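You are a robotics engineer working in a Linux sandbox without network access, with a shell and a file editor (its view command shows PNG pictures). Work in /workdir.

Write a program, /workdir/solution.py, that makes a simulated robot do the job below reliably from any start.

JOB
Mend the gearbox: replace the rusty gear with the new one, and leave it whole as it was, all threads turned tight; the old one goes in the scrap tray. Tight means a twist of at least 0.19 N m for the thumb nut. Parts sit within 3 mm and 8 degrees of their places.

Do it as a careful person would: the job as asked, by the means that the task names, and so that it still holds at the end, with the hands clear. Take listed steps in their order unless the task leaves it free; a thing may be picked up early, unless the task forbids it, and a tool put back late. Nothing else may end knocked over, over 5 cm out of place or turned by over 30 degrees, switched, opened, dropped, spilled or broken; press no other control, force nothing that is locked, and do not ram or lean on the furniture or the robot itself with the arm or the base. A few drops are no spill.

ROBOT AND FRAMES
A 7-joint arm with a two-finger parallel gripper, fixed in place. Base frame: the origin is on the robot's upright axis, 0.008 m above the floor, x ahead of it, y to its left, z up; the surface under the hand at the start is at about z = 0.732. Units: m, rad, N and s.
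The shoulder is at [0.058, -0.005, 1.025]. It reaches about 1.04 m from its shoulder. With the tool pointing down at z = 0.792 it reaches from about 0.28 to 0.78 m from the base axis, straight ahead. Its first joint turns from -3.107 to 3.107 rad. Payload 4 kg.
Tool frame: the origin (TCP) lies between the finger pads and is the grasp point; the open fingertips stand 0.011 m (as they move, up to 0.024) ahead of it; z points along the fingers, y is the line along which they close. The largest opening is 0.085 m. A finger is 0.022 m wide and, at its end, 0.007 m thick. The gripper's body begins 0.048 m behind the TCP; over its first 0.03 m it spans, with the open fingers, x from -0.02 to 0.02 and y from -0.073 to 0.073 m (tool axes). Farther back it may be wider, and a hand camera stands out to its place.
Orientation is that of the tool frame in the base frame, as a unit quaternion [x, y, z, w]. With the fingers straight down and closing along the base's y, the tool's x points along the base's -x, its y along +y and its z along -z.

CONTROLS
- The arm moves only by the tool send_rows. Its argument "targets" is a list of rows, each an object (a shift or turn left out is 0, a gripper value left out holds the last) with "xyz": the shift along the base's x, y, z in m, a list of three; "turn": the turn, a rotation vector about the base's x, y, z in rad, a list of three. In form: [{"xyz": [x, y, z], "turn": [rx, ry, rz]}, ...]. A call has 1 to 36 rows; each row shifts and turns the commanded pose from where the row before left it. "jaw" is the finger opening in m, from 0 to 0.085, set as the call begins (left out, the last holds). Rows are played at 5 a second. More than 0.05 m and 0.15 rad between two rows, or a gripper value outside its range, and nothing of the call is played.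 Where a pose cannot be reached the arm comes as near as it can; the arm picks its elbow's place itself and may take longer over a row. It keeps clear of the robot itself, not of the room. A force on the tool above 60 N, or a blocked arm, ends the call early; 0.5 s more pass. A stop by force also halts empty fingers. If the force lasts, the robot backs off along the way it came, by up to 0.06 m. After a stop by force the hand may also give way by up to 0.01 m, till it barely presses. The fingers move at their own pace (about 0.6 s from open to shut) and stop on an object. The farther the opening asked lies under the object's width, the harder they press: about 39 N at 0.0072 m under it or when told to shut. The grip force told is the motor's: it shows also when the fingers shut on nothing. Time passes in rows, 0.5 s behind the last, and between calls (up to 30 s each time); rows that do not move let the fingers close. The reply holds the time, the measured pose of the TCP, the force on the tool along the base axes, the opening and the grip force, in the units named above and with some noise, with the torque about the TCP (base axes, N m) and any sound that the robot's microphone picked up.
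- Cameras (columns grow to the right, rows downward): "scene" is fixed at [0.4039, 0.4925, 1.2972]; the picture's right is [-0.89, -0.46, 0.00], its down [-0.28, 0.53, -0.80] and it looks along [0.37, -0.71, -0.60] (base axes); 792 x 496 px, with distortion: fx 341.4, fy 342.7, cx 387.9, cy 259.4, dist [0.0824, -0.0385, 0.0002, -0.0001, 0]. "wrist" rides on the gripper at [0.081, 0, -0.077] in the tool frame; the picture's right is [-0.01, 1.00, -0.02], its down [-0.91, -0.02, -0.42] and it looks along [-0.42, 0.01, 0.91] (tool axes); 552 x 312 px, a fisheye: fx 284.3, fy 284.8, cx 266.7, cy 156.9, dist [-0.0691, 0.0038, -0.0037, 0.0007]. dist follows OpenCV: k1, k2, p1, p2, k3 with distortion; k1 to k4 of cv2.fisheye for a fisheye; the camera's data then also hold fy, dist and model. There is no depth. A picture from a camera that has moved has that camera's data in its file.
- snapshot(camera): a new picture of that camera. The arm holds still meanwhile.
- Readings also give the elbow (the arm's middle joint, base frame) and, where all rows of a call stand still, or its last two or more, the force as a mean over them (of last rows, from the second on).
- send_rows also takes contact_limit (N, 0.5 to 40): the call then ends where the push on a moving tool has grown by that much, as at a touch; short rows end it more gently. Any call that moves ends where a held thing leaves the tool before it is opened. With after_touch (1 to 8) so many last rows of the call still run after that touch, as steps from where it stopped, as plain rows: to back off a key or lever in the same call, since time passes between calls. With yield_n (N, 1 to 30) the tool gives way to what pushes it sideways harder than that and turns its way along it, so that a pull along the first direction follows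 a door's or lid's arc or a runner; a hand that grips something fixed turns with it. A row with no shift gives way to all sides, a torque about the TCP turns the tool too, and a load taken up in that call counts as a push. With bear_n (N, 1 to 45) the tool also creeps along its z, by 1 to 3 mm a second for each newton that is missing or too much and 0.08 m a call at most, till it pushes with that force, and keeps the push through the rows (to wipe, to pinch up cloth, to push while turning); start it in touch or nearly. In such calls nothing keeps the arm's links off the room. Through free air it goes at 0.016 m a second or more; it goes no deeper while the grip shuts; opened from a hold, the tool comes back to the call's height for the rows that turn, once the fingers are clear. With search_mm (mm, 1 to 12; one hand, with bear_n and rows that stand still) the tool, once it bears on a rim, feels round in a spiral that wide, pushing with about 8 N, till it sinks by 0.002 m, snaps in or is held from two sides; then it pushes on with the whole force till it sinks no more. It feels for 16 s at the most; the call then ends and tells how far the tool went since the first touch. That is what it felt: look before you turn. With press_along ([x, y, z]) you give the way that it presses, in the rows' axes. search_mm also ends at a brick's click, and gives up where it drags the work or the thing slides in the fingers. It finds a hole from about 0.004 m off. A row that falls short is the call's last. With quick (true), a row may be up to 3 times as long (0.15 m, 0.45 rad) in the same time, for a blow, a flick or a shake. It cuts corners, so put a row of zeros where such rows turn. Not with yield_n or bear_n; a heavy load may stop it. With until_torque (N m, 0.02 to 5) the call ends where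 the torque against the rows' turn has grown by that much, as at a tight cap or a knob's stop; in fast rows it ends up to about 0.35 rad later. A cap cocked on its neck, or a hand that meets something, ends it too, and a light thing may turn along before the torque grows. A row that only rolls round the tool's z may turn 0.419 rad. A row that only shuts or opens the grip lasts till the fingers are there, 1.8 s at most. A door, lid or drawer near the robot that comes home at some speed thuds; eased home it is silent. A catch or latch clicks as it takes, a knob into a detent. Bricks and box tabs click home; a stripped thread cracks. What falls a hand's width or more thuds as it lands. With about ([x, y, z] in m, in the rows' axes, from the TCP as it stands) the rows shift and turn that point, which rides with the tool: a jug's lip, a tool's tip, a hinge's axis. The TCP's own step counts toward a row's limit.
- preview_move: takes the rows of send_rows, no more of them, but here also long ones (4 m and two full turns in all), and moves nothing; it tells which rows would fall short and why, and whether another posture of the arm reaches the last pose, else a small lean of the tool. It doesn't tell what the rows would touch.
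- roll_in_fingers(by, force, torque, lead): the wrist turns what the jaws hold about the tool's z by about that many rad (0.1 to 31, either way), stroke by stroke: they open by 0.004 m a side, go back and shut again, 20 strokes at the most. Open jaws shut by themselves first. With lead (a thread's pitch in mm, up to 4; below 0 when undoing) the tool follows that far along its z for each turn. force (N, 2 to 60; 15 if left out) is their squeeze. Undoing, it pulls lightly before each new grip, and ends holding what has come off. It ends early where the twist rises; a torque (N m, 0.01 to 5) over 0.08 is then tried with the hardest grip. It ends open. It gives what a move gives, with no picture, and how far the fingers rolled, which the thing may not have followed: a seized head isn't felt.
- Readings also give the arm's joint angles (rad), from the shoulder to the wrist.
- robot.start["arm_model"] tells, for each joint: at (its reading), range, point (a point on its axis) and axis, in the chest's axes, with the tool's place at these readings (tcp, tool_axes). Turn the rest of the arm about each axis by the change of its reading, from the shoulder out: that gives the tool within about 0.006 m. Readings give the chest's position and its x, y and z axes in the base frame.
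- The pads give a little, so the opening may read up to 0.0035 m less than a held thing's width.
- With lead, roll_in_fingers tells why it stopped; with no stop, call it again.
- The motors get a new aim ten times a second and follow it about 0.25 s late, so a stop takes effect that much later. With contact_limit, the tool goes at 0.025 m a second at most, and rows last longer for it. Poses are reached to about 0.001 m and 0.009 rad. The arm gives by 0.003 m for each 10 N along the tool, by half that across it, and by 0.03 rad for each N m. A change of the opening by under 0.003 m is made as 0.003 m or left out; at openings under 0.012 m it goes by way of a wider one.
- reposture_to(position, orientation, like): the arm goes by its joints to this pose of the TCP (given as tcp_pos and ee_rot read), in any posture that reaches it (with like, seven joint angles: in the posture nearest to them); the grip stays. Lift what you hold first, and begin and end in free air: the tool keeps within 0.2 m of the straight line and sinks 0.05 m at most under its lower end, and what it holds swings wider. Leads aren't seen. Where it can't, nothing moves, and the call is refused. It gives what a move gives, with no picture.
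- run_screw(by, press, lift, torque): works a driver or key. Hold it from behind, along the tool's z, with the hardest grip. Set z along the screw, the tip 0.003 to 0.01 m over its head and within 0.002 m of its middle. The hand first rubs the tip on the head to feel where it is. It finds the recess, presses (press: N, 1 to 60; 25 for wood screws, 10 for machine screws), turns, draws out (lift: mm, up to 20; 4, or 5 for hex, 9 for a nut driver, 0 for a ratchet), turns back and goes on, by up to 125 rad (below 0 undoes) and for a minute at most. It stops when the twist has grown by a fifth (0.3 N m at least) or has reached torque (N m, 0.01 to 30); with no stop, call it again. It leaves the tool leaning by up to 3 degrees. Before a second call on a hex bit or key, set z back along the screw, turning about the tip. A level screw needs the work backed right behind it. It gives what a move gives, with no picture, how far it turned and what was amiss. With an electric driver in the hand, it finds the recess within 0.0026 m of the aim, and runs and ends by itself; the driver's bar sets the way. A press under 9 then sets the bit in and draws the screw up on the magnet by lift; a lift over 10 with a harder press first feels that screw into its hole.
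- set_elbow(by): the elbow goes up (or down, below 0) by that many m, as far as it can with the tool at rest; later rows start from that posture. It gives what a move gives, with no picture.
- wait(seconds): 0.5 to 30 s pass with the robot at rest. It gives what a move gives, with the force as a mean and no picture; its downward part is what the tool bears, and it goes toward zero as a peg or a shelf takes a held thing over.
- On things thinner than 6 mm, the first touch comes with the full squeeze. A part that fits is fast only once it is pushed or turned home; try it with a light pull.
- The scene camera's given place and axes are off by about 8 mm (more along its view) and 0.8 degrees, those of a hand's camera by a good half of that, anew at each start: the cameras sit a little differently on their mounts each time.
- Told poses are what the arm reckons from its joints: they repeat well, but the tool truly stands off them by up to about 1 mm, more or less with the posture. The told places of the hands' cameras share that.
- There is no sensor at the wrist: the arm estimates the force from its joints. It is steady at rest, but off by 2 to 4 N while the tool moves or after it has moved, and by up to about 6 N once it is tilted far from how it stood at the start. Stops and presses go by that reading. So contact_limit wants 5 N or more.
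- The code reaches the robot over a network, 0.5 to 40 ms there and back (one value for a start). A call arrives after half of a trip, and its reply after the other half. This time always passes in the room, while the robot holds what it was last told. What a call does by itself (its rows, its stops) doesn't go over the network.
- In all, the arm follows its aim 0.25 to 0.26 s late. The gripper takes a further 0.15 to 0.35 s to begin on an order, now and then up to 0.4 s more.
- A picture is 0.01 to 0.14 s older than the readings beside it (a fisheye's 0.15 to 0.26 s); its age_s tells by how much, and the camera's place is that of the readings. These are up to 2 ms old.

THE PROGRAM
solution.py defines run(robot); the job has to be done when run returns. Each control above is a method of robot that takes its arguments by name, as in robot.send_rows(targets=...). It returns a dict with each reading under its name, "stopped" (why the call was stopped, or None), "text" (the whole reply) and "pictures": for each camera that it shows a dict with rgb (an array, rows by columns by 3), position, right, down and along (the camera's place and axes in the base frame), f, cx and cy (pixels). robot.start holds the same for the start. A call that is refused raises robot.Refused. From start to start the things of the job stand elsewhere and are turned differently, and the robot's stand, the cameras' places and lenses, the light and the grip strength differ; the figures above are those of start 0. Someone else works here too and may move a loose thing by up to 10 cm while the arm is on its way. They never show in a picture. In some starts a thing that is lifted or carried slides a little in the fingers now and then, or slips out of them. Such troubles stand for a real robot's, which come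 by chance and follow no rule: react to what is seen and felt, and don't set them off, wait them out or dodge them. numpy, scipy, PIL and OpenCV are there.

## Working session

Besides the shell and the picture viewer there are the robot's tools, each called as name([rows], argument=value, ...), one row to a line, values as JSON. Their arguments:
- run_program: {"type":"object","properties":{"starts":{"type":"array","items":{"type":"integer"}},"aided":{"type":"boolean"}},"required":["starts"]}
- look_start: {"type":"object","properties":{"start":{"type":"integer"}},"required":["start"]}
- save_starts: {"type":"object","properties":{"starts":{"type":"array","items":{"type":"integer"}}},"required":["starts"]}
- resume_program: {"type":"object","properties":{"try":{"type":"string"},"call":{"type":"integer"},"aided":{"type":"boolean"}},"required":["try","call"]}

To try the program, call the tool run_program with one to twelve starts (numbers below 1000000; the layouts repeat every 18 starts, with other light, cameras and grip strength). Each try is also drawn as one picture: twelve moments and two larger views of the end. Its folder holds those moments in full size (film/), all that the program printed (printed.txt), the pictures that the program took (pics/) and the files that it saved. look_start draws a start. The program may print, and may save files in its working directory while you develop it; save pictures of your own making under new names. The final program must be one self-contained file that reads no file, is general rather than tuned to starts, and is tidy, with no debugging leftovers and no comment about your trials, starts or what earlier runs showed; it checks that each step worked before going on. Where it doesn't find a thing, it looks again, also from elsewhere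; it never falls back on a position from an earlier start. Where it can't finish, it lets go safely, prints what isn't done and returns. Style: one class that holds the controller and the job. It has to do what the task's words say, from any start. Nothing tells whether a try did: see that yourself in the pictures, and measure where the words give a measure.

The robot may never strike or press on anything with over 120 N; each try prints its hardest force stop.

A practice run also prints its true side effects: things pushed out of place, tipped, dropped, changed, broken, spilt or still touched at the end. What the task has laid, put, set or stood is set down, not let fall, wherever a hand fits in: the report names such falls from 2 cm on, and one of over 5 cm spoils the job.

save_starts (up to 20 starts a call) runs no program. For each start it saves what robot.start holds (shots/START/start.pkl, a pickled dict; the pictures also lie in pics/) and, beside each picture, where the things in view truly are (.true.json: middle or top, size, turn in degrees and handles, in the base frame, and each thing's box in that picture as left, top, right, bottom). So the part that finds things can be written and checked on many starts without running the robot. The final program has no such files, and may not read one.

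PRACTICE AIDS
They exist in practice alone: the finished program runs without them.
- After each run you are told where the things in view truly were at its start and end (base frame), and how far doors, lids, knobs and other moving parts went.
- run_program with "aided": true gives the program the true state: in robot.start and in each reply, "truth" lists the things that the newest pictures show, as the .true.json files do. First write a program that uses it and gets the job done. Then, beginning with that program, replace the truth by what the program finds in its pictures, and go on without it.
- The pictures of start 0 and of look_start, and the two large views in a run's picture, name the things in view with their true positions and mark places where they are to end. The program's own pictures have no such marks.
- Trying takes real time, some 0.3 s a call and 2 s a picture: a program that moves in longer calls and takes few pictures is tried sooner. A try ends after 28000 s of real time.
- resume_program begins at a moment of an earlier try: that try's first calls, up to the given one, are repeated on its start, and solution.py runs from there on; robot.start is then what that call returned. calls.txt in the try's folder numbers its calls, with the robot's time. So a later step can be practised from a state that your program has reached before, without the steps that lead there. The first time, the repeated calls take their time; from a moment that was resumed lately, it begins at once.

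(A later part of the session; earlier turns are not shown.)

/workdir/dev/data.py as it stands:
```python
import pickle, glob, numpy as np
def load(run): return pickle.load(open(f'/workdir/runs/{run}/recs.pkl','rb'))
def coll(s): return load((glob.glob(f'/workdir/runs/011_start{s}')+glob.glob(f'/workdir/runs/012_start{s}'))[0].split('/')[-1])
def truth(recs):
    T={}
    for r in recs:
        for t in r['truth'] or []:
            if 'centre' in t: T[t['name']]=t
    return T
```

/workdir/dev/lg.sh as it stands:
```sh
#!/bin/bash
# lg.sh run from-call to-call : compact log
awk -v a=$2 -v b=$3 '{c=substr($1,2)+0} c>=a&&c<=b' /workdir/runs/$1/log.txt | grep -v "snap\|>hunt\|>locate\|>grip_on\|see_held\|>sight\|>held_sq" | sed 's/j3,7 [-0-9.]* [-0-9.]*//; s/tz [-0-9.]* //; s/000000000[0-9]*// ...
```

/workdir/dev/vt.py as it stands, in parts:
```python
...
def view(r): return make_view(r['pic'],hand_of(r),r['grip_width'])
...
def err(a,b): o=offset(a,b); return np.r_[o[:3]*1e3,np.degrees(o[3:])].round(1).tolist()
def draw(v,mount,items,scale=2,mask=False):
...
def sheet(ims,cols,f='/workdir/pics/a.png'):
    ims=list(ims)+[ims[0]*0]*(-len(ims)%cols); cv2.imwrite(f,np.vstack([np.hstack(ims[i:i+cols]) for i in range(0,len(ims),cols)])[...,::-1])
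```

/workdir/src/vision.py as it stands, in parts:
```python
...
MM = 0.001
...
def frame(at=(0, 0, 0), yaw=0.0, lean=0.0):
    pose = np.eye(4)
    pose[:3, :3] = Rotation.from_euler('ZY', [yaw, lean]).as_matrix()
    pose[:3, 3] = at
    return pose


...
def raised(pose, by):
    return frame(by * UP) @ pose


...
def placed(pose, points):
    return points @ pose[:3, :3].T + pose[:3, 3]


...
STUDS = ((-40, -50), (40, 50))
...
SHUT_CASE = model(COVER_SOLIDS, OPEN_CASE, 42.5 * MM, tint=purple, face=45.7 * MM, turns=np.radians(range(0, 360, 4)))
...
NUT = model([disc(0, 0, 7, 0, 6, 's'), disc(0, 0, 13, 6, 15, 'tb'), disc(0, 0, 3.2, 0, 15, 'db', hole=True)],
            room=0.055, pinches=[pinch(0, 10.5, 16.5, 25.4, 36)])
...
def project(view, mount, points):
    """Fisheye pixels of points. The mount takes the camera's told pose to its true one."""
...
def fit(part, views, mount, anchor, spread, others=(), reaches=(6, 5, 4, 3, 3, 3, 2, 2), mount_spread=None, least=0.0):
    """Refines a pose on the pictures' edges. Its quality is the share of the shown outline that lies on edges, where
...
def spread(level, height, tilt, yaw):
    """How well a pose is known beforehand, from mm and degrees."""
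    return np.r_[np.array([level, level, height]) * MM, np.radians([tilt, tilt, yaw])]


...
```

```bash
cd /workdir && dev/lg.sh 089_start214 140 295 170; cat dev/tr.py
```

```text
140 >is_seated ['washer'] 
140 fit WASHER 1 q 0.95 d [0.2,0.1,0.2,-0.0,0.0,-0.0] at [689.5,202.1,751.6]
140 <is_seated True
140 >is_seated ['bush'] 
140 fit BUSH 1 q 0.98 d [-0.1,-0.1,0.3,0.1,-0.3,0.0] at [689.3,202.4,754.8]
140 <is_seated True
140 <check_shaft True
140 >put_on ['washer'] 
140 <put_on True
140 >put_on ['bush'] 
140 <put_on True
140 >put_on ['new gear'] 
140 >pick ['new gear'] 
140 PLAN new gear 38 roll -0.06 tilt 0.3 pinch [6.0,-0.0,-22.0]
141 send 14 {'jaw': 0.085} p [676.2,447.0,887.1] e [-0.5,-0.1,0.8] f [-0.5,-0.8,-0.3] w 0.0853 
142 fit GEAR 1 q 0.88 d [1.1,-1.3,2.2,-4.5,-5.3,2.0] at [707.4,470.1,742.9]
142 <sight True
142 >reach_for ['new gear'] 
142 PLAN new gear 38 roll -0.06 tilt 0.3 pinch [6.0,0.0,-22.0]
143 send 9 {'jaw': 0.038} p [701.4,464.2,806.4] e [0.4,-0.2,0.2] f [1.6,-1.7,-0.3] w 0.0384 
144 fit GEAR 1 q 0.98 d [-0.0,0.0,0.0,0.0,-0.0,0.1] at [704.1,467.3,739.9]
145 send 5 p [700.8,464.1,797.4] e [-0.2,-0.2,0.4] f [0.5,-0.7,-0.9] w 0.0384 
146 send 14 {'cl': 6} p [701.6,464.6,776.3] e [0.6,0.3,5.3] f [1.2,-1.1,2.1] w 0.0384 stopped in row 14: TOUCH
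147 send 1 {'jaw': 0.0} p [700.9,465.1,777.1] e [-0.1,0.8,0.8] f [2.5,0.0,2.4] w 0.03 
147 >lift [] new gear
148 send 11 {'cl': 9} p [701.2,464.5,803.8] e [0.2,0.2,-0.5] f [0.2,-1.0,-2.4] w 0.03 
148 <lift True
148 <pick True
148 <held_square False
148 >park [] new gear
149 send 22 p [501.4,273.8,792.8] e [0.2,0.2,-0.6] f [-0.3,-1.9,-2.0] w 0.03 
150 fit GEAR 1 q 0.6 d [-0.5,-1.0,0.7,-1.3,-3.0,-0.7] at [508.3,278.7,749.6]
150 in hand [13.0,-0.5,-2.6,-0.1,-27.4,-0.2]
151 send 5 p [501.4,273.5,785.3] e [0.0,0.3,-0.0] f [1.1,-2.8,-3.1] w 0.03 
152 send 12 {'cl': 6} p [501.7,273.6,771.1] e [0.3,0.4,5.8] f [0.6,-1.8,0.6] w 0.03 stopped in row 11: TOUCH
153 send 1 {'jaw': 0.038} p [501.3,272.7,771.3] e [-0.1,-0.5,0.2] f [-0.2,-2.2,-0.1] w 0.0384 
154 send 6 p [500.9,273.1,801.1] e [-0.5,-0.1,0.0] f [0.8,-1.4,-0.8] w 0.0384 
154 <put_on False
155 send 6 p [501.0,273.3,831.2] e [-0.3,0.1,0.1] f [0.2,-0.6,-0.8] w 0.0384 
155 >follow_case [] 
156 send 21 {'jaw': 0.085} p [684.0,183.7,925.2] e [-1.2,0.0,-0.3] f [-0.7,-1.2,0.9] w 0.0848 
158 send 18 {'jaw': 0.085} p [684.1,183.3,926.2] e [-1.1,-0.4,0.7] f [0.9,-1.9,0.0] w 0.0848 
159 fit OPEN 2 q 0.48 d [0.8,-0.3,0.0,-0.0,-0.0,-0.1] at [687.3,197.9,735.5]
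159 >put_on ['new gear'] 
159 >pick ['new gear'] 
159 PLAN new gear 38 roll -0.05 tilt 0.0 pinch [-0.0,-0.0,-20.0]
160 send 9 {'jaw': 0.085} p [509.8,278.3,885.3] e [-0.4,-0.4,-0.2] f [1.1,-0.5,0.3] w 0.0848 
161 fit GEAR 1 q 0.93 d [-0.2,0.7,0.1,-0.0,-0.0,-11.9] at [510.9,278.3,735.6]
161 <sight True
161 >reach_for ['new gear'] 
161 PLAN new gear 38 roll -0.05 tilt 0.0 pinch [-0.0,-0.0,-20.0]
162 send 9 {'jaw': 0.038} p [505.6,276.1,796.9] e [-0.0,0.7,-0.2] f [-0.5,-1.7,0.3] w 0.038 
163 fit GEAR 1 q 0.84 d [-0.1,0.1,-0.0,-0.0,-0.0,-0.1] at [512.4,278.8,739.1]
164 send 5 p [507.3,276.1,792.4] e [0.2,0.2,-0.2] f [1.6,-1.1,0.9] w 0.038 
165 send 13 {'cl': 6} p [506.6,276.1,766.6] e [-0.5,0.2,0.0] f [1.0,-1.4,0.6] w 0.038 
166 send 1 {'jaw': 0.0} p [507.0,276.0,767.3] e [-0.1,0.1,0.7] f [1.7,-1.2,1.2] w 0.03 
166 >lift [] new gear
167 send 11 {'cl': 9} p [506.9,276.4,794.2] e [-0.2,0.5,-0.4] f [0.8,-1.0,-2.1] w 0.03 
167 <lift True
167 <pick True
167 <held_square True
167 >insert [] new gear
168 send 18 p [686.8,197.2,835.1] e [-0.4,-0.5,-0.5] f [1.1,-2.1,-2.2] w 0.03 
169 fit GEAR 1 q 0.7 d [-1.8,-0.2,1.3,-0.3,3.9,1.3] at [686.0,194.3,797.9]
169 in hand [2.2,0.1,1.5,0.0,-0.1,0.0]
169 <held_square True
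169 fit OPEN 1 q 0.91 d [0.2,0.6,0.3,-0.0,0.0,0.0] at [685.4,183.6,735.8]
170 send 6 p [687.4,199.6,811.8] e [-0.6,0.1,-1.0] f [0.5,-1.9,-2.3] w 0.03 
171 fit GEAR 1 q 0.71 d [-2.1,-0.1,1.7,1.1,4.1,-0.5] at [686.7,195.8,773.6]
171 in hand [2.1,-0.1,1.6,0.0,-0.1,0.3]
171 <held_square True
171 fit OPEN 1 q 0.95 d [0.5,0.4,0.0,-0.0,0.0,-0.4] at [685.2,183.3,735.5]
172 send 5 p [687.5,199.6,811.8] e [-0.6,0.4,-0.6] f [0.4,-1.6,-2.3] w 0.03 
173 send 12 {'cl': 6} p [688.1,198.9,797.4] e [0.0,-0.3,13.0] f [0.0,-1.4,-1.4] w 0.03 stopped in row 7: TOUCH
174 send 33 {'bear_n': 4} p [687.5,199.7,786.3] e [-0.6,0.5,-11.1] f [-0.5,-0.2,3.3] w 0.03 
175 send 3 {'cl': 6} p [687.5,199.7,786.3] e [0.0,0.0,1.9] f [0.0,-0.7,4.9] w 0.03 
175 <insert True
176 send 1 {'jaw': 0.038} p [687.4,199.7,786.1] e [-0.1,0.0,1.7] f [0.6,-0.2,-0.5] w 0.0384 
177 send 6 p [687.8,199.3,812.9] e [0.3,-0.4,-1.5] f [-0.9,-1.9,0.6] w 0.0384 
178 >is_seated ['new gear'] 
178 fit GEAR 1 q 0.88 d [-0.3,-0.5,-0.1,0.3,-1.6,-12.5] at [688.0,203.3,754.2]
178 <is_seated True
178 <put_on True
178 >put_on ['rod'] 
178 >pick ['rod'] 
178 PLAN rod 44 roll 1.1 tilt 0.0 pinch [0.0,0.0,-21.0]
179 send 12 {'jaw': 0.085} p [475.3,203.7,885.1] e [-0.3,-0.1,0.1] f [-0.2,0.5,-0.3] w 0.0853 
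180 fit ROD 1 q 0.9 d [1.5,-1.4,-1.5,-7.3,-5.7,0.1] at [474.8,202.9,732.6]
180 <sight True
180 >reach_for ['rod'] 
180 PLAN rod 44 roll 1.1 tilt 0.0 pinch [0.0,-0.0,-21.0]
181 send 9 {'jaw': 0.044} p [474.4,203.7,786.7] e [-0.4,0.1,-0.6] f [0.4,-0.6,1.3] w 0.0436 
182 fit ROD 1 q 0.92 d [0.1,0.1,0.0,-0.0,-0.0,0.1] at [475.3,203.5,735.0]
183 send 5 p [475.2,204.0,780.4] e [-0.1,0.5,0.4] f [0.1,-1.1,-0.3] w 0.0436 
184 send 10 {'cl': 6} p [475.8,203.3,760.4] e [0.5,-0.2,0.4] f [-0.4,-0.5,0.3] w 0.0436 
185 send 1 {'jaw': 0.0} p [475.5,203.3,760.4] e [0.2,-0.2,0.4] f [0.0,-0.6,0.7] w 0.0396 
185 >lift [] rod
186 send 11 {'cl': 9} p [475.3,203.7,788.4] e [-0.0,0.2,0.4] f [0.5,-0.5,-0.4] w 0.0396 
186 <lift True
186 <pick True
186 <held_square True
186 >insert [] rod
187 send 19 p [687.3,197.8,829.3] e [0.1,0.3,0.4] f [0.0,-1.7,0.0] w 0.0396 
188 fit ROD 1 q 0.96 d [-1.9,0.0,2.9,-0.2,-1.0,-0.0] at [687.4,197.8,803.3]
188 in hand [-0.6,0.1,-0.3,-0.0,-0.2,0.2]
188 <held_square True
188 fit OPEN 1 q 0.98 d [0.1,0.9,-0.0,-0.0,-0.0,0.1] at [685.8,183.6,735.5]
189 send 7 p [687.8,197.3,805.2] e [-0.1,0.5,0.4] f [-0.4,-2.3,0.7] w 0.0396 
190 fit ROD 1 q 0.99 d [-1.8,-0.2,2.7,-0.2,-0.8,-0.2] at [687.6,196.7,779.1]
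190 in hand [-0.1,-0.1,-0.4,-0.1,-0.3,-0.1]
190 <held_square True
190 fit OPEN 1 q 0.93 d [0.5,0.5,0.1,0.0,-0.0,0.0] at [685.4,183.3,735.6]
191 send 5 p [687.9,197.3,805.6] e [0.2,0.3,0.6] f [-0.3,-2.2,0.6] w 0.0396 
192 send 10 {'cl': 6} p [687.8,196.8,787.5] e [0.1,-0.2,1.5] f [-0.4,-1.5,1.0] w 0.0396 
192 <insert True
193 send 1 {'jaw': 0.0446} p [688.0,197.0,786.0] e [0.3,-0.0,-0.0] f [1.0,-1.2,0.1] w 0.0444 
194 send 6 p [688.3,197.3,816.4] e [0.6,0.3,0.4] f [0.9,-1.0,-0.4] w 0.0444 
195 >is_seated ['rod'] 
195 fit ROD 1 q 0.96 d [-0.0,0.0,-1.0,0.1,-0.6,0.0] at [687.7,196.7,760.4]
195 <is_seated True
195 <put_on True
195 >put_on ['cover'] 
195 >pick ['cover'] 
195 PLAN cover 48 roll 1.14 tilt 0.0 pinch [0.0,-0.0,-19.5]
196 send 13 {'jaw': 0.085} p [524.9,39.6,886.3] e [-0.4,0.5,-0.0] f [-0.4,-1.0,0.1] w 0.0853 
197 fit COVER 1 q 0.29 d [-1.2,-0.8,-0.3,0.0,0.0,0.8] at [524.7,40.4,736.0]
197 <sight True
197 >reach_for ['cover'] 
197 PLAN cover 48 roll 1.14 tilt 0.0 pinch [0.0,0.0,-19.5]
198 send 9 {'jaw': 0.048} p [523.2,36.3,795.2] e [-0.1,0.7,0.7] f [-0.2,-0.8,-0.7] w 0.0484 
199 fit COVER 1 q 0.93 d [0.1,0.2,0.0,-0.0,0.0,0.1] at [525.4,39.0,736.6]
200 send 5 p [523.2,34.7,787.5] e [-0.4,0.4,0.4] f [0.7,-3.3,-0.4] w 0.0484 
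201 send 10 {'cl': 6} p [523.0,34.5,767.2] e [-0.6,0.2,0.1] f [0.1,-1.3,-0.7] w 0.0484 
202 send 1 {'jaw': 0.0} p [523.1,34.5,767.2] e [-0.5,0.2,0.1] f [-0.8,-0.9,0.6] w 0.0332 
202 >lift [] cover
203 send 11 {'cl': 9} p [523.4,34.5,795.2] e [-0.2,0.2,0.1] f [-0.2,-1.4,-1.5] w 0.0332 
203 <lift True
203 <pick True
203 <held_square True
203 >insert [] cover
204 send 19 p [683.8,180.3,834.6] e [-0.3,1.3,0.5] f [-0.4,-1.4,-2.1] w 0.0332 
205 fit COVER 1 q 0.93 d [0.2,0.2,0.3,-0.1,-0.1,-0.2] at [684.9,184.9,803.8]
205 in hand [0.2,0.2,-0.3,-0.1,-0.0,0.1]
205 <held_square True
205 fit OPEN 1 q 0.98 d [0.4,0.3,-0.1,0.0,0.0,0.1] at [685.2,183.5,735.4]
206 send 5 p [684.2,178.8,831.9] e [0.1,0.1,0.2] f [-0.2,-0.8,-1.1] w 0.0332 
207 send 11 {'cl': 6} p [684.5,179.1,809.1] e [0.4,0.4,2.4] f [-1.2,-0.7,4.7] w 0.0332 
207 <insert True
208 send 1 {'jaw': 0.048} p [684.4,179.0,809.0] e [0.3,0.3,2.3] f [-1.1,-0.7,0.3] w 0.0484 
209 send 6 p [684.0,178.7,837.0] e [-0.1,-0.0,0.3] f [0.0,-1.2,1.4] w 0.0484 
210 >is_seated ['cover'] 
210 fit COVER 1 q 0.93 d [-0.2,-0.0,0.2,-0.2,0.1,0.1] at [685.3,184.1,778.3]
210 <is_seated True
210 <put_on True
210 >put_on ['first nut'] 
210 >pick ['first nut'] 
211 send 11 {'jaw': 0.085} p [564.6,218.4,886.1] e [-0.4,-0.0,0.2] f [0.0,-1.8,0.2] w 0.0853 
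212 fit NUT 1 q 1.0 d [-0.2,-0.0,-0.0,0.0,-0.0,0.0] at [564.8,218.4,735.9]
212 <sight True
212 >reach_for ['first nut'] 
212 PLAN first nut 36 roll -0.0 tilt 0.0 pinch [0.0,-0.0,-16.5]
213 send 9 {'jaw': 0.036} p [564.7,218.5,790.4] e [-0.1,0.1,-0.5] f [-1.0,-0.5,0.2] w 0.0364 
214 fit NUT 1 q 1.0 d [-0.0,-0.1,-0.0,0.0,-0.0,0.0] at [564.8,218.3,736.5]
215 send 5 p [565.0,218.5,783.3] e [0.2,0.2,-0.2] f [0.2,-1.2,1.5] w 0.0364 
216 send 9 {'cl': 6} p [564.8,218.5,763.2] e [-0.0,0.2,-0.3] f [0.3,0.0,-0.6] w 0.0364 
217 send 1 {'jaw': 0.0} p [564.7,218.5,763.2] e [-0.1,0.2,-0.3] f [0.4,-0.1,-0.4] w 0.026 
217 >lift [] first nut
218 send 11 {'cl': 9} p [564.9,218.8,791.5] e [0.1,0.5,0.0] f [-2.1,-0.4,-0.7] w 0.026 
218 <lift True
218 <pick True
218 <held_square True
218 >insert [] first nut
219 send 14 p [642.1,231.8,830.2] e [-0.0,0.2,-0.1] f [0.2,0.0,-0.7] w 0.026 
220 fit NUT 1 q 0.75 d [-0.3,-0.4,-0.8,0.9,-0.4,-0.0] at [642.6,232.0,825.3]
220 in hand [-0.1,0.1,0.3,0.3,0.2,131.4]
220 <held_square True
220 fit SHUT 1 q 0.92 d [-0.5,0.3,0.4,0.0,-0.0,0.1] at [685.3,184.3,735.9]
221 send 5 p [642.2,231.8,827.7] e [-0.3,-0.3,0.3] f [0.5,-2.2,-0.4] w 0.026 
222 send 9 {'cl': 6} p [642.8,231.7,815.2] e [0.3,-0.4,2.3] f [0.9,-1.7,-0.7] w 0.026 stopped in row 9: TOUCH
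222 <insert True
222 >screw_down ['first nut'] 
223 send 8 p [643.1,232.2,814.9] e [0.6,0.1,1.2] f [3.4,-2.5,3.5] w 0.026 
224 send 14 {'jaw': 0.036} p [642.4,231.6,813.6] e [-0.1,-0.5,-1.1] f [0.2,-2.1,0.5] w 0.0356 
225 send 1 p [642.3,232.1,813.9] e [-0.2,0.0,-0.8] f [0.6,-1.9,0.8] w 0.0356 
225 >nut_height ['first nut'] 
226 fit NUT 1 q 0.84 d [-0.3,0.1,1.2,-0.0,-0.0,0.0] at [641.9,232.5,789.1]
226 height 7.71
227 send 5 p [641.5,232.3,816.3] e [-0.4,-0.2,0.2] f [-0.2,-1.3,-0.2] w 0.0356 
228 send 14 {'jaw': 0.0} p [642.5,230.5,815.8] e [0.6,-2.0,1.2] f [-0.2,-3.1,1.3] w 0.0252 
229 send 14 {'jaw': 0.036} p [642.9,232.3,816.3] e [1.0,-0.2,0.7] f [0.6,-1.1,-0.1] w 0.0364 
230 send 1 p [642.0,232.7,815.6] e [0.1,0.2,-0.0] f [0.0,-1.0,0.4] w 0.0364 
230 >nut_height ['first nut'] 
231 fit NUT 1 q 0.81 d [-0.4,0.1,-0.8,-0.0,-0.0,0.0] at [641.9,232.3,788.6]
231 height 6.93
232 send 5 p [642.0,232.7,815.7] e [0.1,0.4,0.1] f [0.2,-1.0,0.4] w 0.0364 
233 send 14 {'jaw': 0.0} p [642.5,231.2,815.1] e [0.6,-1.1,1.0] f [0.5,-2.8,1.8] w 0.0252 
234 send 14 {'jaw': 0.036} p [641.7,232.4,814.5] e [-0.2,0.1,-0.6] f [-0.8,-0.4,0.0] w 0.0364 
235 send 1 p [641.8,232.4,814.6] e [-0.1,0.1,-0.5] f [0.3,-0.5,-0.3] w 0.0364 
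235 >nut_height ['first nut'] 
236 fit NUT 1 q 0.81 d [-0.4,0.1,-0.8,-0.0,-0.0,0.0] at [641.8,232.2,787.9]
236 height 6.16
237 send 5 p [641.8,232.4,814.6] e [-0.0,0.2,-0.3] f [0.2,-0.5,-0.2] w 0.0364 
238 send 14 {'jaw': 0.0} p [642.5,230.7,814.4] e [0.7,-1.5,1.0] f [0.6,-3.6,2.1] w 0.0256 
239 send 14 {'jaw': 0.036} p [642.1,232.6,814.3] e [0.3,0.4,-0.1] f [-0.3,-1.2,-0.1] w 0.0364 
240 send 1 p [641.8,232.8,814.2] e [-0.0,0.6,-0.2] f [0.1,-1.0,0.0] w 0.0364 
240 >nut_height ['first nut'] 
241 fit NUT 1 q 0.84 d [-0.4,0.1,-0.7,-0.0,-0.0,0.0] at [641.9,232.3,787.1]
241 height 5.49
242 send 5 p [641.8,232.8,814.2] e [-0.1,0.5,0.1] f [0.2,-1.0,0.0] w 0.0364 
243 send 14 {'jaw': 0.0} p [642.3,230.6,813.6] e [0.4,-1.7,1.0] f [-0.9,-3.8,1.2] w 0.026 
244 send 14 {'jaw': 0.036} p [642.0,231.8,813.5] e [0.1,-0.5,-0.1] f [0.1,0.5,0.2] w 0.036 
245 send 1 p [642.2,231.7,813.8] e [0.3,-0.6,0.2] f [0.0,0.5,0.5] w 0.0356 
245 >nut_height ['first nut'] 
246 fit NUT 1 q 0.81 d [-0.4,0.1,-0.8,-0.0,-0.0,0.0] at [641.7,232.5,786.4]
246 height 4.7
247 send 5 p [641.8,233.0,813.6] e [0.1,0.5,0.2] f [0.6,-0.8,-0.3] w 0.0356 
248 send 14 {'jaw': 0.0} p [642.8,230.7,813.1] e [1.1,-1.8,1.2] f [2.1,-3.6,1.5] w 0.0256 
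249 send 14 {'jaw': 0.036} p [642.1,231.8,813.1] e [0.4,-0.7,0.2] f [0.4,-1.2,0.4] w 0.0356 
250 send 1 p [641.7,232.3,813.0] e [-0.0,-0.2,0.1] f [0.2,-1.1,0.6] w 0.0356 
250 >nut_height ['first nut'] 
251 fit NUT 1 q 0.77 d [-0.4,0.1,-0.7,-0.0,-0.0,0.0] at [641.7,232.2,785.6]
251 height 3.95
252 send 5 p [641.6,232.1,813.1] e [-0.1,-0.2,0.5] f [0.2,-1.1,0.6] w 0.0356 
253 send 14 {'jaw': 0.0} p [642.4,230.9,812.5] e [0.7,-1.4,1.4] f [-0.3,-3.4,0.0] w 0.0252 
254 send 14 {'jaw': 0.036} p [641.9,232.1,812.5] e [0.2,-0.2,0.4] f [1.1,0.2,0.1] w 0.0364 
255 send 1 p [641.4,232.5,812.1] e [-0.3,0.2,-0.0] f [0.5,0.7,0.3] w 0.0364 
255 >nut_height ['first nut'] 
256 fit NUT 1 q 0.9 d [-0.2,0.0,-2.4,-0.0,-0.0,0.0] at [643.0,231.9,783.3]
256 height 1.57
257 send 5 p [642.6,232.1,810.3] e [-0.4,0.2,0.0] f [0.7,0.4,-0.4] w 0.0364 
258 send 14 {'jaw': 0.0} p [642.9,231.3,809.9] e [-0.1,-0.6,1.1] f [-0.2,-1.1,2.8] w 0.0256 
259 send 14 {'jaw': 0.036} p [643.9,231.6,810.2] e [0.9,-0.3,0.4] f [-0.4,0.8,0.5] w 0.0364 
260 send 1 p [643.5,232.0,809.8] e [0.5,0.1,0.0] f [-1.0,-0.1,-0.5] w 0.0364 
260 >nut_height ['first nut'] 
261 fit NUT 1 q 0.84 d [-0.4,0.2,0.8,-0.0,-0.0,0.0] at [641.8,232.4,784.1]
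261 height 2.38
262 send 5 p [642.4,232.7,810.9] e [0.6,0.3,-0.2] f [-0.5,-1.7,-0.8] w 0.0364 
263 send 14 {'jaw': 0.0} p [642.9,231.8,811.1] e [1.1,-0.6,1.5] f [1.4,-1.6,1.1] w 0.0256 
264 send 14 {'jaw': 0.036} p [641.9,231.7,810.6] e [0.1,-0.7,-0.0] f [-0.6,-2.3,-0.3] w 0.0364 
265 send 1 p [641.6,232.0,810.4] e [-0.2,-0.4,-0.2] f [-0.1,-1.1,-0.2] w 0.0364 
265 >nut_height ['first nut'] 
266 fit NUT 1 q 0.82 d [-0.4,0.1,-0.4,-0.0,-0.0,0.0] at [641.5,232.3,783.8]
266 height 2.01
267 send 5 p [641.6,232.0,810.4] e [0.1,-0.3,-0.4] f [0.0,-1.1,-0.2] w 0.0364 
268 send 14 {'jaw': 0.0} p [642.7,231.6,810.2] e [1.2,-0.7,0.9] f [2.5,-2.6,-0.1] w 0.0252 
269 send 14 {'jaw': 0.036} p [641.9,232.0,811.3] e [0.4,-0.3,1.0] f [-0.5,-1.2,0.4] w 0.0364 
270 send 1 p [641.5,232.1,810.8] e [-0.0,-0.2,0.5] f [-0.2,-1.0,0.6] w 0.0364 
270 >nut_height ['first nut'] 
271 fit NUT 1 q 0.82 d [-0.4,0.2,-0.1,-0.0,-0.0,0.0] at [641.8,232.4,783.4]
271 height 1.9
272 send 5 p [641.4,232.1,810.8] e [-0.4,-0.3,0.4] f [-0.3,-1.0,0.6] w 0.0364 
273 send 14 {'jaw': 0.0} p [643.1,232.3,809.7] e [1.3,-0.1,0.8] f [2.2,-0.2,1.5] w 0.0252 
274 send 14 {'jaw': 0.036} p [641.6,232.1,809.5] e [-0.2,-0.3,-0.4] f [-1.1,-0.2,-1.3] w 0.0364 
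275 send 1 p [641.5,232.1,809.7] e [-0.3,-0.3,-0.2] f [-0.1,0.1,-1.8] w 0.0364 
275 >nut_height ['first nut'] 
276 fit NUT 1 q 0.84 d [-0.4,0.2,0.0,-0.0,-0.0,0.0] at [641.8,232.4,783.6]
276 height 1.92
277 send 5 p [641.5,232.4,810.6] e [-0.3,-0.0,-0.0] f [-0.2,-0.7,-1.7] w 0.0364 
278 send 14 {'jaw': 0.0} p [643.0,232.3,809.7] e [1.2,-0.1,0.6] f [2.5,-0.3,1.1] w 0.0252 
279 send 14 {'jaw': 0.036} p [642.4,231.9,810.1] e [0.6,-0.5,-0.0] f [-0.5,-1.2,0.1] w 0.0364 
280 send 1 p [642.2,232.0,809.9] e [0.4,-0.4,-0.2] f [0.1,-1.6,-0.3] w 0.0364 
280 >nut_height ['first nut'] 
281 fit NUT 1 q 0.81 d [-0.4,0.2,0.0,-0.0,-0.0,0.0] at [641.9,232.3,783.5]
281 height 1.96
282 send 5 p [642.2,232.0,810.0] e [0.3,-0.3,-0.5] f [0.1,-1.7,-0.4] w 0.0364 
283 send 14 {'jaw': 0.0} p [642.9,232.2,810.0] e [1.0,-0.1,1.0] f [2.9,-2.9,0.9] w 0.0252 
284 send 14 {'jaw': 0.036} p [642.4,232.0,810.2] e [0.5,-0.3,0.2] f [0.7,-0.3,0.9] w 0.0364 
285 send 1 p [642.1,232.5,810.2] e [0.2,0.2,0.2] f [1.0,-0.1,1.2] w 0.0364 
285 >nut_height ['first nut'] 
286 fit NUT 1 q 0.9 d [-0.4,0.2,-0.0,-0.0,-0.0,0.0] at [641.8,232.2,783.8]
286 height 1.92
287 send 5 p [642.3,232.5,811.5] e [0.5,0.3,0.7] f [0.4,-0.2,0.6] w 0.0364 
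288 send 14 {'jaw': 0.0} p [642.9,231.9,810.0] e [1.1,-0.3,0.7] f [1.8,-1.6,-0.9] w 0.0252 
289 send 14 {'jaw': 0.036} p [642.5,232.1,810.7] e [0.7,-0.1,0.4] f [0.3,-0.2,0.1] w 0.0364 
290 send 1 p [642.1,232.3,810.1] e [0.3,0.1,-0.2] f [0.5,0.7,-0.3] w 0.0364 
290 >nut_height ['first nut'] 
291 fit NUT 1 q 0.89 d [-0.4,0.2,0.0,-0.0,-0.0,0.0] at [641.7,232.4,783.8]
291 height 1.94
292 send 5 p [641.3,232.9,811.5] e [-0.4,0.5,0.7] f [0.4,-0.5,0.4] w 0.0364 
293 send 14 {'jaw': 0.0} p [643.1,232.0,810.2] e [1.4,-0.4,0.9] f [2.2,-1.4,2.4] w 0.0252 
293 !screw_down RuntimeError('the first nut does not run down its thread')
293 !put_on RuntimeError('the first nut does not run down its thread')
294 send 1 {'jaw': 0.0312} p [642.1,232.6,809.7] e [0.4,0.2,0.4] f [0.8,-1.6,-1.2] w 0.0312 
295 send 10 p [590.4,211.9,955.4] e [-0.3,-0.1,-0.1] f [-0.3,-1.9,0.1] w 0.0312 
import pickle,sys,numpy as np
sys.path.insert(0,'/workdir')
R=pickle.load(open(f'/workdir/runs/{sys.argv[1]}/recs.pkl','rb'))
a,b=int(sys.argv[2]),int(sys.argv[3]); last=None
for i,r in enumerate(R):
    if a<=r['call']<=b:
        s=[(t['name'].split()[-1][:4] if 'rusty' not in t['name'] else 'rust',[round(x*1e3,1) for x in t['centre']],t.get('tilt'),round(t.get('yaw',0))) for t in (r['truth'] or []) if any(k in t['name'] for k in ('bush','washer','rusty')) and 'centre' in t]
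        key=[(x[0],round(x[1][2]/3)) for x in s]
        if key!=last or len(sys.argv)>4: print(i,r['call'],r['t'],r['tag'],r['held'],s)
        last=key
```

```bash
cd /workdir && sed -n 300,470p src/vision.py; cat dev/vt.py; cat dev/k.py
```

```text
def doubled(direction):
    x, y = direction[..., 0], direction[..., 1]
    return np.stack([x * x - y * y, 2 * x * y], -1) / (x * x + y * y + 1e-30)[..., None]


def level_grid(centre, span, cell):
    steps = np.arange(-round(span / cell), round(span / cell) + 1) * cell
    return np.dstack([*np.meshgrid(steps, steps), np.zeros((len(steps),) * 2)]) + centre


def sweep(part, views, mount, centre, span, cell, turns=None, count=1):
    """The likeliest poses of an upright part with its foot on a level square about the centre."""
    size = np.linalg.norm(part.points[:, :2], axis=1).max() + 0.015
    grid, window = level_grid(centre, span + size, cell), level_grid(np.zeros(3), size, cell)
    middle, masks = len(window) // 2, [clear_pixels(view, mount) for view in views]

    def from_above(height, measure):
        total, weights = 0, 1e-9
        for view, mask in zip(views, masks):
            pixels = project(view, mount, grid + height * UP)
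            ray = view.eye[:3, 3] - grid
            weight = cv2.erode(sample(mask, pixels), np.ones((3, 3))) * (ray[..., 2] / (ray ** 2).sum(-1)) ** 4
            total = total + weight[..., None] * measure(sample(view.lab, pixels))
            weights = weights + weight[..., None]
        return (total / weights).astype(np.float32)

    heights = np.where(part.top & ~part.line, (part.points[:, 2] / 0.003).round(), -1)
    levels = [heights == h for h in np.unique(heights) if h >= 0]
    fields = [from_above(part.points[level, 2].mean(), lambda lab: grain(lab, 0.6)) for level in levels]
    tint = from_above(part.face, lambda lab: part.tint(lab)[..., None])[..., 0] if part.tint else None
    best, best_yaw = np.full(grid.shape[:2], -1.0), np.zeros(grid.shape[:2])
    for yaw in part.turns if turns is None else turns:
        score, turn = 0, frame(yaw=yaw)
        for level, field in zip(levels, fields):
            kernel = np.zeros((*window.shape[:2], 2), np.float32)
            x, y = (placed(turn, part.points[level])[:, :2] / cell).round().astype(int).T + middle
            np.add.at(kernel, (y, x), doubled(placed(turn, part.out[level])) / (heights >= 0).sum())
            score = score + sum(cv2.filter2D(field[..., k], -1, kernel[..., k]) for k in (0, 1))
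        if part.tint:
            face = part.fills(placed(turn.T, window) + (part.face - 0.2 * MM) * UP).astype(np.float32)
            fringe = cv2.dilate(face, np.ones((3, 3)), iterations=round(0.012 / cell)) - face
            score = score + 0.5 * cv2.filter2D(tint, -1, face / face.sum() - fringe / fringe.sum())
        best_yaw[score > best] = yaw
        best = np.maximum(best, score)
    best[abs(grid - centre).max(-1) > span] = -1
    found = []
    while len(found) < count and best.max() > 0:
        peak = np.unravel_index(best.argmax(), best.shape)
        found.append(frame(grid[peak], best_yaw[peak]))
        best[np.linalg.norm(grid - grid[peak], axis=-1) < 0.015] = -1
    return found


def visible(part, view, mount, pose, others):
    """Which points of a part's outline a picture shows as edges of their own."""
    points, eye = placed(pose, part.points), (view.eye @ mount)[:3, 3]
    out, facing = part.out @ pose[:3, :3].T, part.facing @ pose[:3, :3].T
    distance = np.linalg.norm(eye - points, axis=1)
    rays = (eye - points) / distance[:, None]
    wall = (out * rays).sum(1) * part.wall / distance * view.focal[0]
    face = (facing * rays).sum(1)
    shown = np.where(face > 0, (wall < 0.3) | (wall > 4) | part.dark, (wall > 0.3) & ~part.under)
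    shown &= ~part.rough & ~(part.side & (face > 0.6))
    shown &= sample(clear_pixels(view, mount), project(view, mount, points)[None])[0] > 0.99
    steps = np.r_[0.8, np.arange(2, 12, 1.5), np.arange(12, 100, 2.5)][:, None] * MM
    sight = (points + 0.3 * MM * (out + facing))[:, None] + rays[:, None] * steps
    for body, where in [(part, pose), *others]:
        shown &= ~body.fills(placed(np.linalg.inv(where), sight)).any(1)
    return shown


def image_normals(part, view, mount, pose, shown):
    pixels = project(view, mount, placed(pose, part.points[shown]))
    along = project(view, mount, placed(pose, part.points[shown] + 0.1 * MM * part.along[shown])) - pixels
    along /= np.linalg.norm(along, axis=-1, keepdims=True) + 1e-12
    return pixels, along[:, ::-1] * [-1, 1]


def match(part, view, mount, pose, shown, reach):
    """Finds, within reach pixels across each shown outline point, the edge that belongs to it."""
    pixels, normals = image_normals(part, view, mount, pose, shown)
    across = np.arange(-reach - 2.5, reach + 2.6, 0.5)
    stride = np.where(part.line[shown], 1.1 * MM * view.focal[0] / np.linalg.norm((view.eye - pose)[:3, 3]), 1)
    line = pixels[:, None] + across[:, None] * (stride[:, None] * normals)[:, None]
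    profile = sum(sample(view.lab, line + k * normals[:, None, ::-1] * [1, -1], cv2.INTER_CUBIC) for k in (-1, 0, 1))
    change = (profile[:, 6:-2] - profile[:, 2:-6]) * [1, 1.5, 1.5] / 6
    slope = np.linalg.norm(change, axis=-1) * ~(part.dark[shown, None] & (change[..., 0] > 0))
    trough = np.maximum(profile[:, 8:, 0] + profile[:, :-8, 0] - 2 * profile[:, 4:-4, 0], 0) / 8
    signal = np.where(part.line[shown, None], trough, slope)
    before, here, after, across = signal[:, :-2], signal[:, 1:-1], signal[:, 2:], across[5:-5]
    peak = (here >= before) & (here > after)
    merit = peak * np.minimum(here, 8 + 0.2 * here) * np.exp(-0.5 * (across / reach) ** 2)
    pick = np.arange(len(pixels)), merit.argmax(1)
    curve = np.minimum(before[pick] - 2 * here[pick] + after[pick], -1e-6)
    strength = np.where(merit[pick] > 0, here[pick], 0)
    miss = np.where(strength > 0, across[pick[1]] + 0.25 * (before[pick] - after[pick]) / curve, 0)
    chamfer = part.chamfer[shown] & (strength > 2)
    if chamfer.sum() > 12:
        miss[chamfer] -= np.linalg.lstsq(np.c_[normals, np.ones(len(miss))][chamfer], miss[chamfer], rcond=0.2)[0][2]
    return Record(view=view, points=part.points[shown], pixels=pixels + (miss * stride)[:, None] * normals,
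                  normals=normals, weights=np.clip(strength / 6, 0, 1) / np.hypot(1, 4 * miss / reach),
                  hits=(strength > 2) & (abs(miss) < 1))


def solve(matches, anchor, spread, pose, mount, mount_spread=None):
    """One least-squares step for a pose, known to the spread about the anchor, and maybe for the mount."""
    def unpack(x):
        return anchor @ nudge(x[:6]), mount if mount_spread is None else nudge(x[6:])

    def misses(x):
        where, camera = unpack(x)
        return np.concatenate([((project(m.view, camera, placed(where, m.points)) - m.pixels) * m.normals).sum(1)
                               * m.weights for m in matches] + [x / spreads])

    x, spreads = offset(anchor, pose), np.array(spread, float)
    if mount_spread is not None:
        x, spreads = np.r_[x, offset(np.eye(4), mount)], np.r_[spreads, mount_spread]
    now = misses(x)
    slopes = np.array([misses(x + 1e-6 * unit) - now for unit in np.eye(len(x))]).T / 1e-6
    return unpack(x - np.linalg.lstsq(slopes, now, rcond=None)[0])


def fit(part, views, mount, anchor, spread, others=(), reaches=(6, 5, 4, 3, 3, 3, 2, 2), mount_spread=None, least=0.0):
    """Refines a pose on the pictures' edges. Its quality is the share of the shown outline that lies on edges, where
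    at least so much of the outline counts as shown."""
    pose, hits = anchor, np.zeros(0)
    for k, reach in enumerate(reaches):
        if k % 3 == 0:
            shown = [visible(part, view, mount, pose, others) & ~(part.line & (reach > 3)) for view in views]
        matches = [match(part, view, mount, pose, s, reach) for view, s in zip(views, shown) if s.any()]
        if not matches:
            break
        pose, mount = solve(matches, anchor, spread, pose, mount, mount_spread)
        hits = np.concatenate([m.hits for m in matches])
    expected = max(len(hits), 30, len(views) * least * len(part.points))
    return Record(pose=pose, mount=mount, quality=hits.sum() / expected)


def agreement(part, views, mount, poses, blur):
    """For each of many poses, how well the part's outline agrees with the pictures' edges."""
    some = np.flatnonzero(~part.line)[::max(1, round(len(part.points) / 50))]
    points, along, scores = part.points[some], part.along[some], 0

    def score(batch):
        rays = (view.eye[:3, 3] - batch[:, None, :3, 3]) @ batch[:, :3, :3] - points
        shown = ((rays * part.out[some]).sum(-1) > 0) & ~part.under[some] | ((rays[..., 2] > 0) == part.top[some])
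        pixels, ahead = (project(view, mount, placed_each(batch, p)) for p in (points, points + 0.1 * MM * along))
        return -((sample(field, pixels) * doubled(ahead - pixels)).sum(-1) * shown).sum(1)

    for view in views:
        mask = clear_pixels(view, mount) * (1 if part is COVER else curved(view.lab))
        field = grain(view.lab, blur) * mask[..., None]
        scores = scores + in_batches(score, poses)
    return scores


def coloured(part, views, mount, poses):
    """For each of many poses, from 0 to 1, how far the part lies on pixels that are like it."""
    core, shares = part.core[::len(part.core) // 16], 0

    def share(batch):
        return sample(like_and_seen, project(view, mount, placed_each(batch, core))).mean(1)

    for view in views:
        clear = clear_pixels(view, mount)
        like_and_seen = np.dstack([view.like * clear, clear])
        shares = shares + in_batches(share, poses)
    return shares[:, 0] / np.maximum(shares[:, 1], len(views) / 2)


def spread(level, height, tilt, yaw):
import sys,time; sys.path.insert(0,'/workdir/dev'); sys.path.insert(0,'/workdir/src')
from data import *; from vision import *
def hand_of(r):
    h=frame(r['tcp_pos']); h[:3,:3]=Rotation.from_quat(r['ee_rot']).as_matrix()@np.diag([-1,1,-1]); return h
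def view(r): return make_view(r['pic'],hand_of(r),r['grip_width'])
def tpose(t): return frame([*t['centre'][:2],t['foot_top_z'][0]],math.radians(t['yaw']))
def err(a,b): o=offset(a,b); return np.r_[o[:3]*1e3,np.degrees(o[3:])].round(1).tolist()
def draw(v,mount,items,scale=2,mask=False):
    rgb=v.rgb*(0.5+0.5*clear_pixels(v,mount)[...,None])+(1-clear_pixels(v,mount)[...,None])*[0,0.15,0] if mask else v.rgb
    im=cv2.resize((rgb*255).astype(np.uint8),None,fx=scale,fy=scale,interpolation=cv2.INTER_CUBIC)
    for part,pose,*o in items:
        s=visible(part,v,mount,pose,o[0] if o else ())
        if not s.any(): continue
        m=match(part,v,mount,pose,s,2)
        for q,h in zip(project(v,mount,placed(pose,part.points[s])),m.hits): cv2.circle(im,tuple(np.round(((q+.5)*scale-.5)*16).astype(int).tolist()),16,(0,255,255) if h else (255,0,0),-1,cv2.LINE_AA,4)
    return im
def sheet(ims,cols,f='/workdir/pics/a.png'):
    ims=list(ims)+[ims[0]*0]*(-len(ims)%cols); cv2.imwrite(f,np.vstack([np.hstack(ims[i:i+cols]) for i in range(0,len(ims),cols)])[...,::-1])
from vt import *
ims=[]
for a in sys.argv[1:]:
    run,*idx=a.split(':'); R=load(run)
    for i in idx: ims.append(np.asarray(R[int(i)]['pic']['rgb']).astype(np.uint8))
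sheet(ims,3)
```

```bash
cd /workdir/dev && cat > nh.py <<'EOF'
from vt import *
R=load('089_start214')
ims=[]
for r in R:
    if r['call'] in (251,256,261,291):
        v=view(r); m=r['mount']
        case=fit(SHUT_CASE,[v],m,r['case'],spread(1.5,0.7,0.03,0.4)).pose
        seat=case@frame(np.array([*STUDS[0],45.8])*MM)
        t=[t for t in r['truth'] if t.get('name')=='thumb nut' and 'centre' in t and np.hypot(*(np.array(t['centre'])-seat[:3,3])[:2])<.01][0]
        c=[t for t in r['truth'] if t.get('name')=='gear case'][0]
        print(r['call'],'true h',round((t['foot_top_z'][0]-c['foot_top_z'][0])*1e3-45.8,1),t['centre'])
        others=[(SHUT_CASE,case)]
        for h in (-1,0,1,2,3,4,5):
            f=fit(NUT,[v],m,raised(seat,h*MM),spread(0.15,3,0.05,1),others)
            print('   ',h,round(f.quality,2),err(seat,f.pose))
        f=fit(NUT,[v],m,raised(seat,2*MM),spread(0.15,3,0.05,1),others)
        im=draw(v,m,[(NUT,f.pose,others)],6)
        p=(project(v,m,placed(f.pose,np.array([[0,0,.01]])))[0]*6).astype(int)
        ims.append(im[p[1]-300:p[1]+300,p[0]-350:p[0]+350])
sheet(ims,2)
EOF
python3 nh.py
```

```text
251 true h 2.2 [0.643, 0.232, 0.792]
    -1 0.24 [-0.0, -0.0, -1.4, 0.0, -0.0, -0.0]
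    0 0.8 [-0.4, 0.2, 4.0, -0.0, -0.0, 0.0]
    1 0.8 [-0.4, 0.2, 4.0, -0.0, -0.0, 0.0]
    2 0.8 [-0.4, 0.1, 4.0, -0.0, -0.0, 0.0]
    3 0.8 [-0.4, 0.1, 4.0, -0.0, -0.0, 0.0]
    4 0.81 [-0.4, 0.1, 4.0, -0.0, -0.0, 0.0]
    5 0.81 [-0.4, 0.1, 4.0, -0.0, -0.0, 0.0]
256 true h 1.2 [0.643, 0.232, 0.791]
    -1 0.9 [-0.2, 0.1, 1.6, -0.0, -0.0, 0.0]
    0 0.9 [-0.2, 0.1, 1.6, -0.0, -0.0, 0.0]
    1 0.9 [-0.2, 0.1, 1.6, -0.0, -0.0, 0.0]
    2 0.9 [-0.2, 0.1, 1.6, -0.0, -0.0, 0.0]
    3 0.9 [-0.2, 0.0, 1.6, -0.0, -0.0, 0.0]
    4 0.9 [-0.2, 0.0, 1.6, -0.0, -0.0, 0.0]
    5 0.9 [-0.2, 0.0, 1.6, -0.0, -0.0, 0.0]
261 true h 1.2 [0.643, 0.232, 0.79]
    -1 0.84 [-0.4, 0.2, 2.4, -0.0, -0.0, 0.0]
    0 0.84 [-0.4, 0.2, 2.4, -0.0, -0.0, 0.0]
    1 0.84 [-0.4, 0.2, 2.4, -0.0, -0.0, 0.0]
    2 0.84 [-0.4, 0.2, 2.4, -0.0, -0.0, 0.0]
    3 0.84 [-0.4, 0.2, 2.4, -0.0, -0.0, 0.0]
    4 0.84 [-0.4, 0.2, 2.4, -0.0, -0.0, 0.0]
    5 0.84 [-0.4, 0.2, 2.4, -0.0, -0.0, 0.0]
291 true h 0.2 [0.643, 0.232, 0.79]
    -1 0.89 [-0.4, 0.2, 1.9, -0.0, -0.0, 0.0]
    0 0.89 [-0.4, 0.2, 1.9, -0.0, -0.0, 0.0]
    1 0.89 [-0.4, 0.2, 1.9, -0.0, -0.0, 0.0]
    2 0.89 [-0.4, 0.2, 1.9, -0.0, -0.0, 0.0]
    3 0.89 [-0.4, 0.2, 1.9, -0.0, -0.0, 0.0]
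    4 0.89 [-0.4, 0.2, 1.9, -0.0, -0.0, 0.0]
    5 0.89 [-0.4, 0.2, 1.9, -0.0, -0.0, 0.0]Traceback (most recent call last):
  File "/workdir/dev/nh.py", line 20, in <module>
    sheet(ims,2)
    ~~~~~^^^^^^^
  File "/workdir/dev/vt.py", line 18, in sheet
    ims=list(ims)+[ims[0]*0]*(-len(ims)%cols); cv2.imwrite(f,np.vstack([np.hstack(ims[i:i+cols]) for i in range(0,len(ims),cols)])[...,::-1])
                                                                        ~~~~~~~~~^^^^^^^^^^^^^^^
    return _nx.concatenate(arrs, 1, dtype=dtype, casting=casting)
           ~~~~~~~~~~~~~~~^^^^^^^^^^^^^^^^^^^^^^^^^^^^^^^^^^^^^^^
ValueError: all the input array dimensions except for the concatenation axis must match exactly, but along dimension 0, the array at index 0 has size 600 and the array at index 1 has size 598
```

View /workdir/pics/a.png

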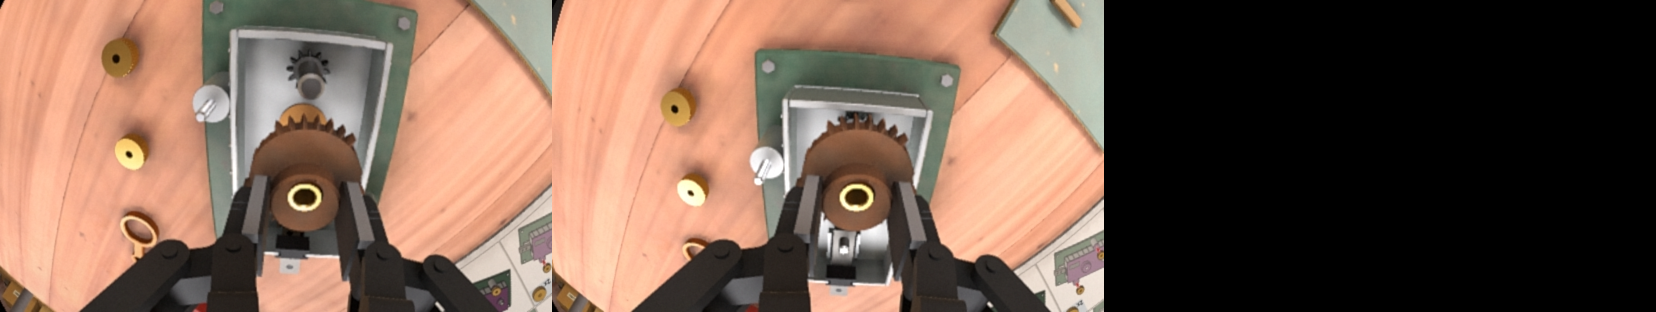

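```bash
cd /workdir/dev && cat > nh.py <<'EOF'
from vt import *
R=load('089_start214')
ims=[]
for r in R:
    if r['call'] in (256,291):
        v=view(r); m=r['mount']
        others=[(NUT,r['case']@frame(np.array([*STUDS[0],45.8])*MM))]
        cf=fit(SHUT_CASE,[v],m,r['case'],spread(1.5,0.7,0.03,0.4),others); case=cf.pose
        print(cf.quality,err(r['case'],case))
        seat=case@frame(np.array([*STUDS[0],45.8])*MM)
        f=fit(NUT,[v],m,raised(seat,2*MM),spread(0.15,3,0.05,1),[(SHUT_CASE,case)])
        print(err(r['case']@frame(np.array([*STUDS[0],45.8])*MM),seat), err(seat,f.pose))
        ims.append(draw(v,m,[(NUT,f.pose,[(SHUT_CASE,case)]),(SHUT_CASE,case,others)],2))
sheet(ims,1)
EOF
python3 nh.py
```

```text
0.5586592178770949 [-0.2, 0.7, 0.4, -0.0, -0.0, 0.1]
[-0.1, 0.6, 0.4, -0.0, -0.0, 0.1] [-0.2, 0.0, 1.6, -0.0, -0.0, 0.0]
0.6793478260869565 [-0.2, -0.8, 0.6, -0.0, -0.0, 0.0]
[-0.2, -0.9, 0.6, -0.0, -0.0, 0.0] [-0.4, 0.2, 1.9, -0.0, -0.0, 0.0]
```

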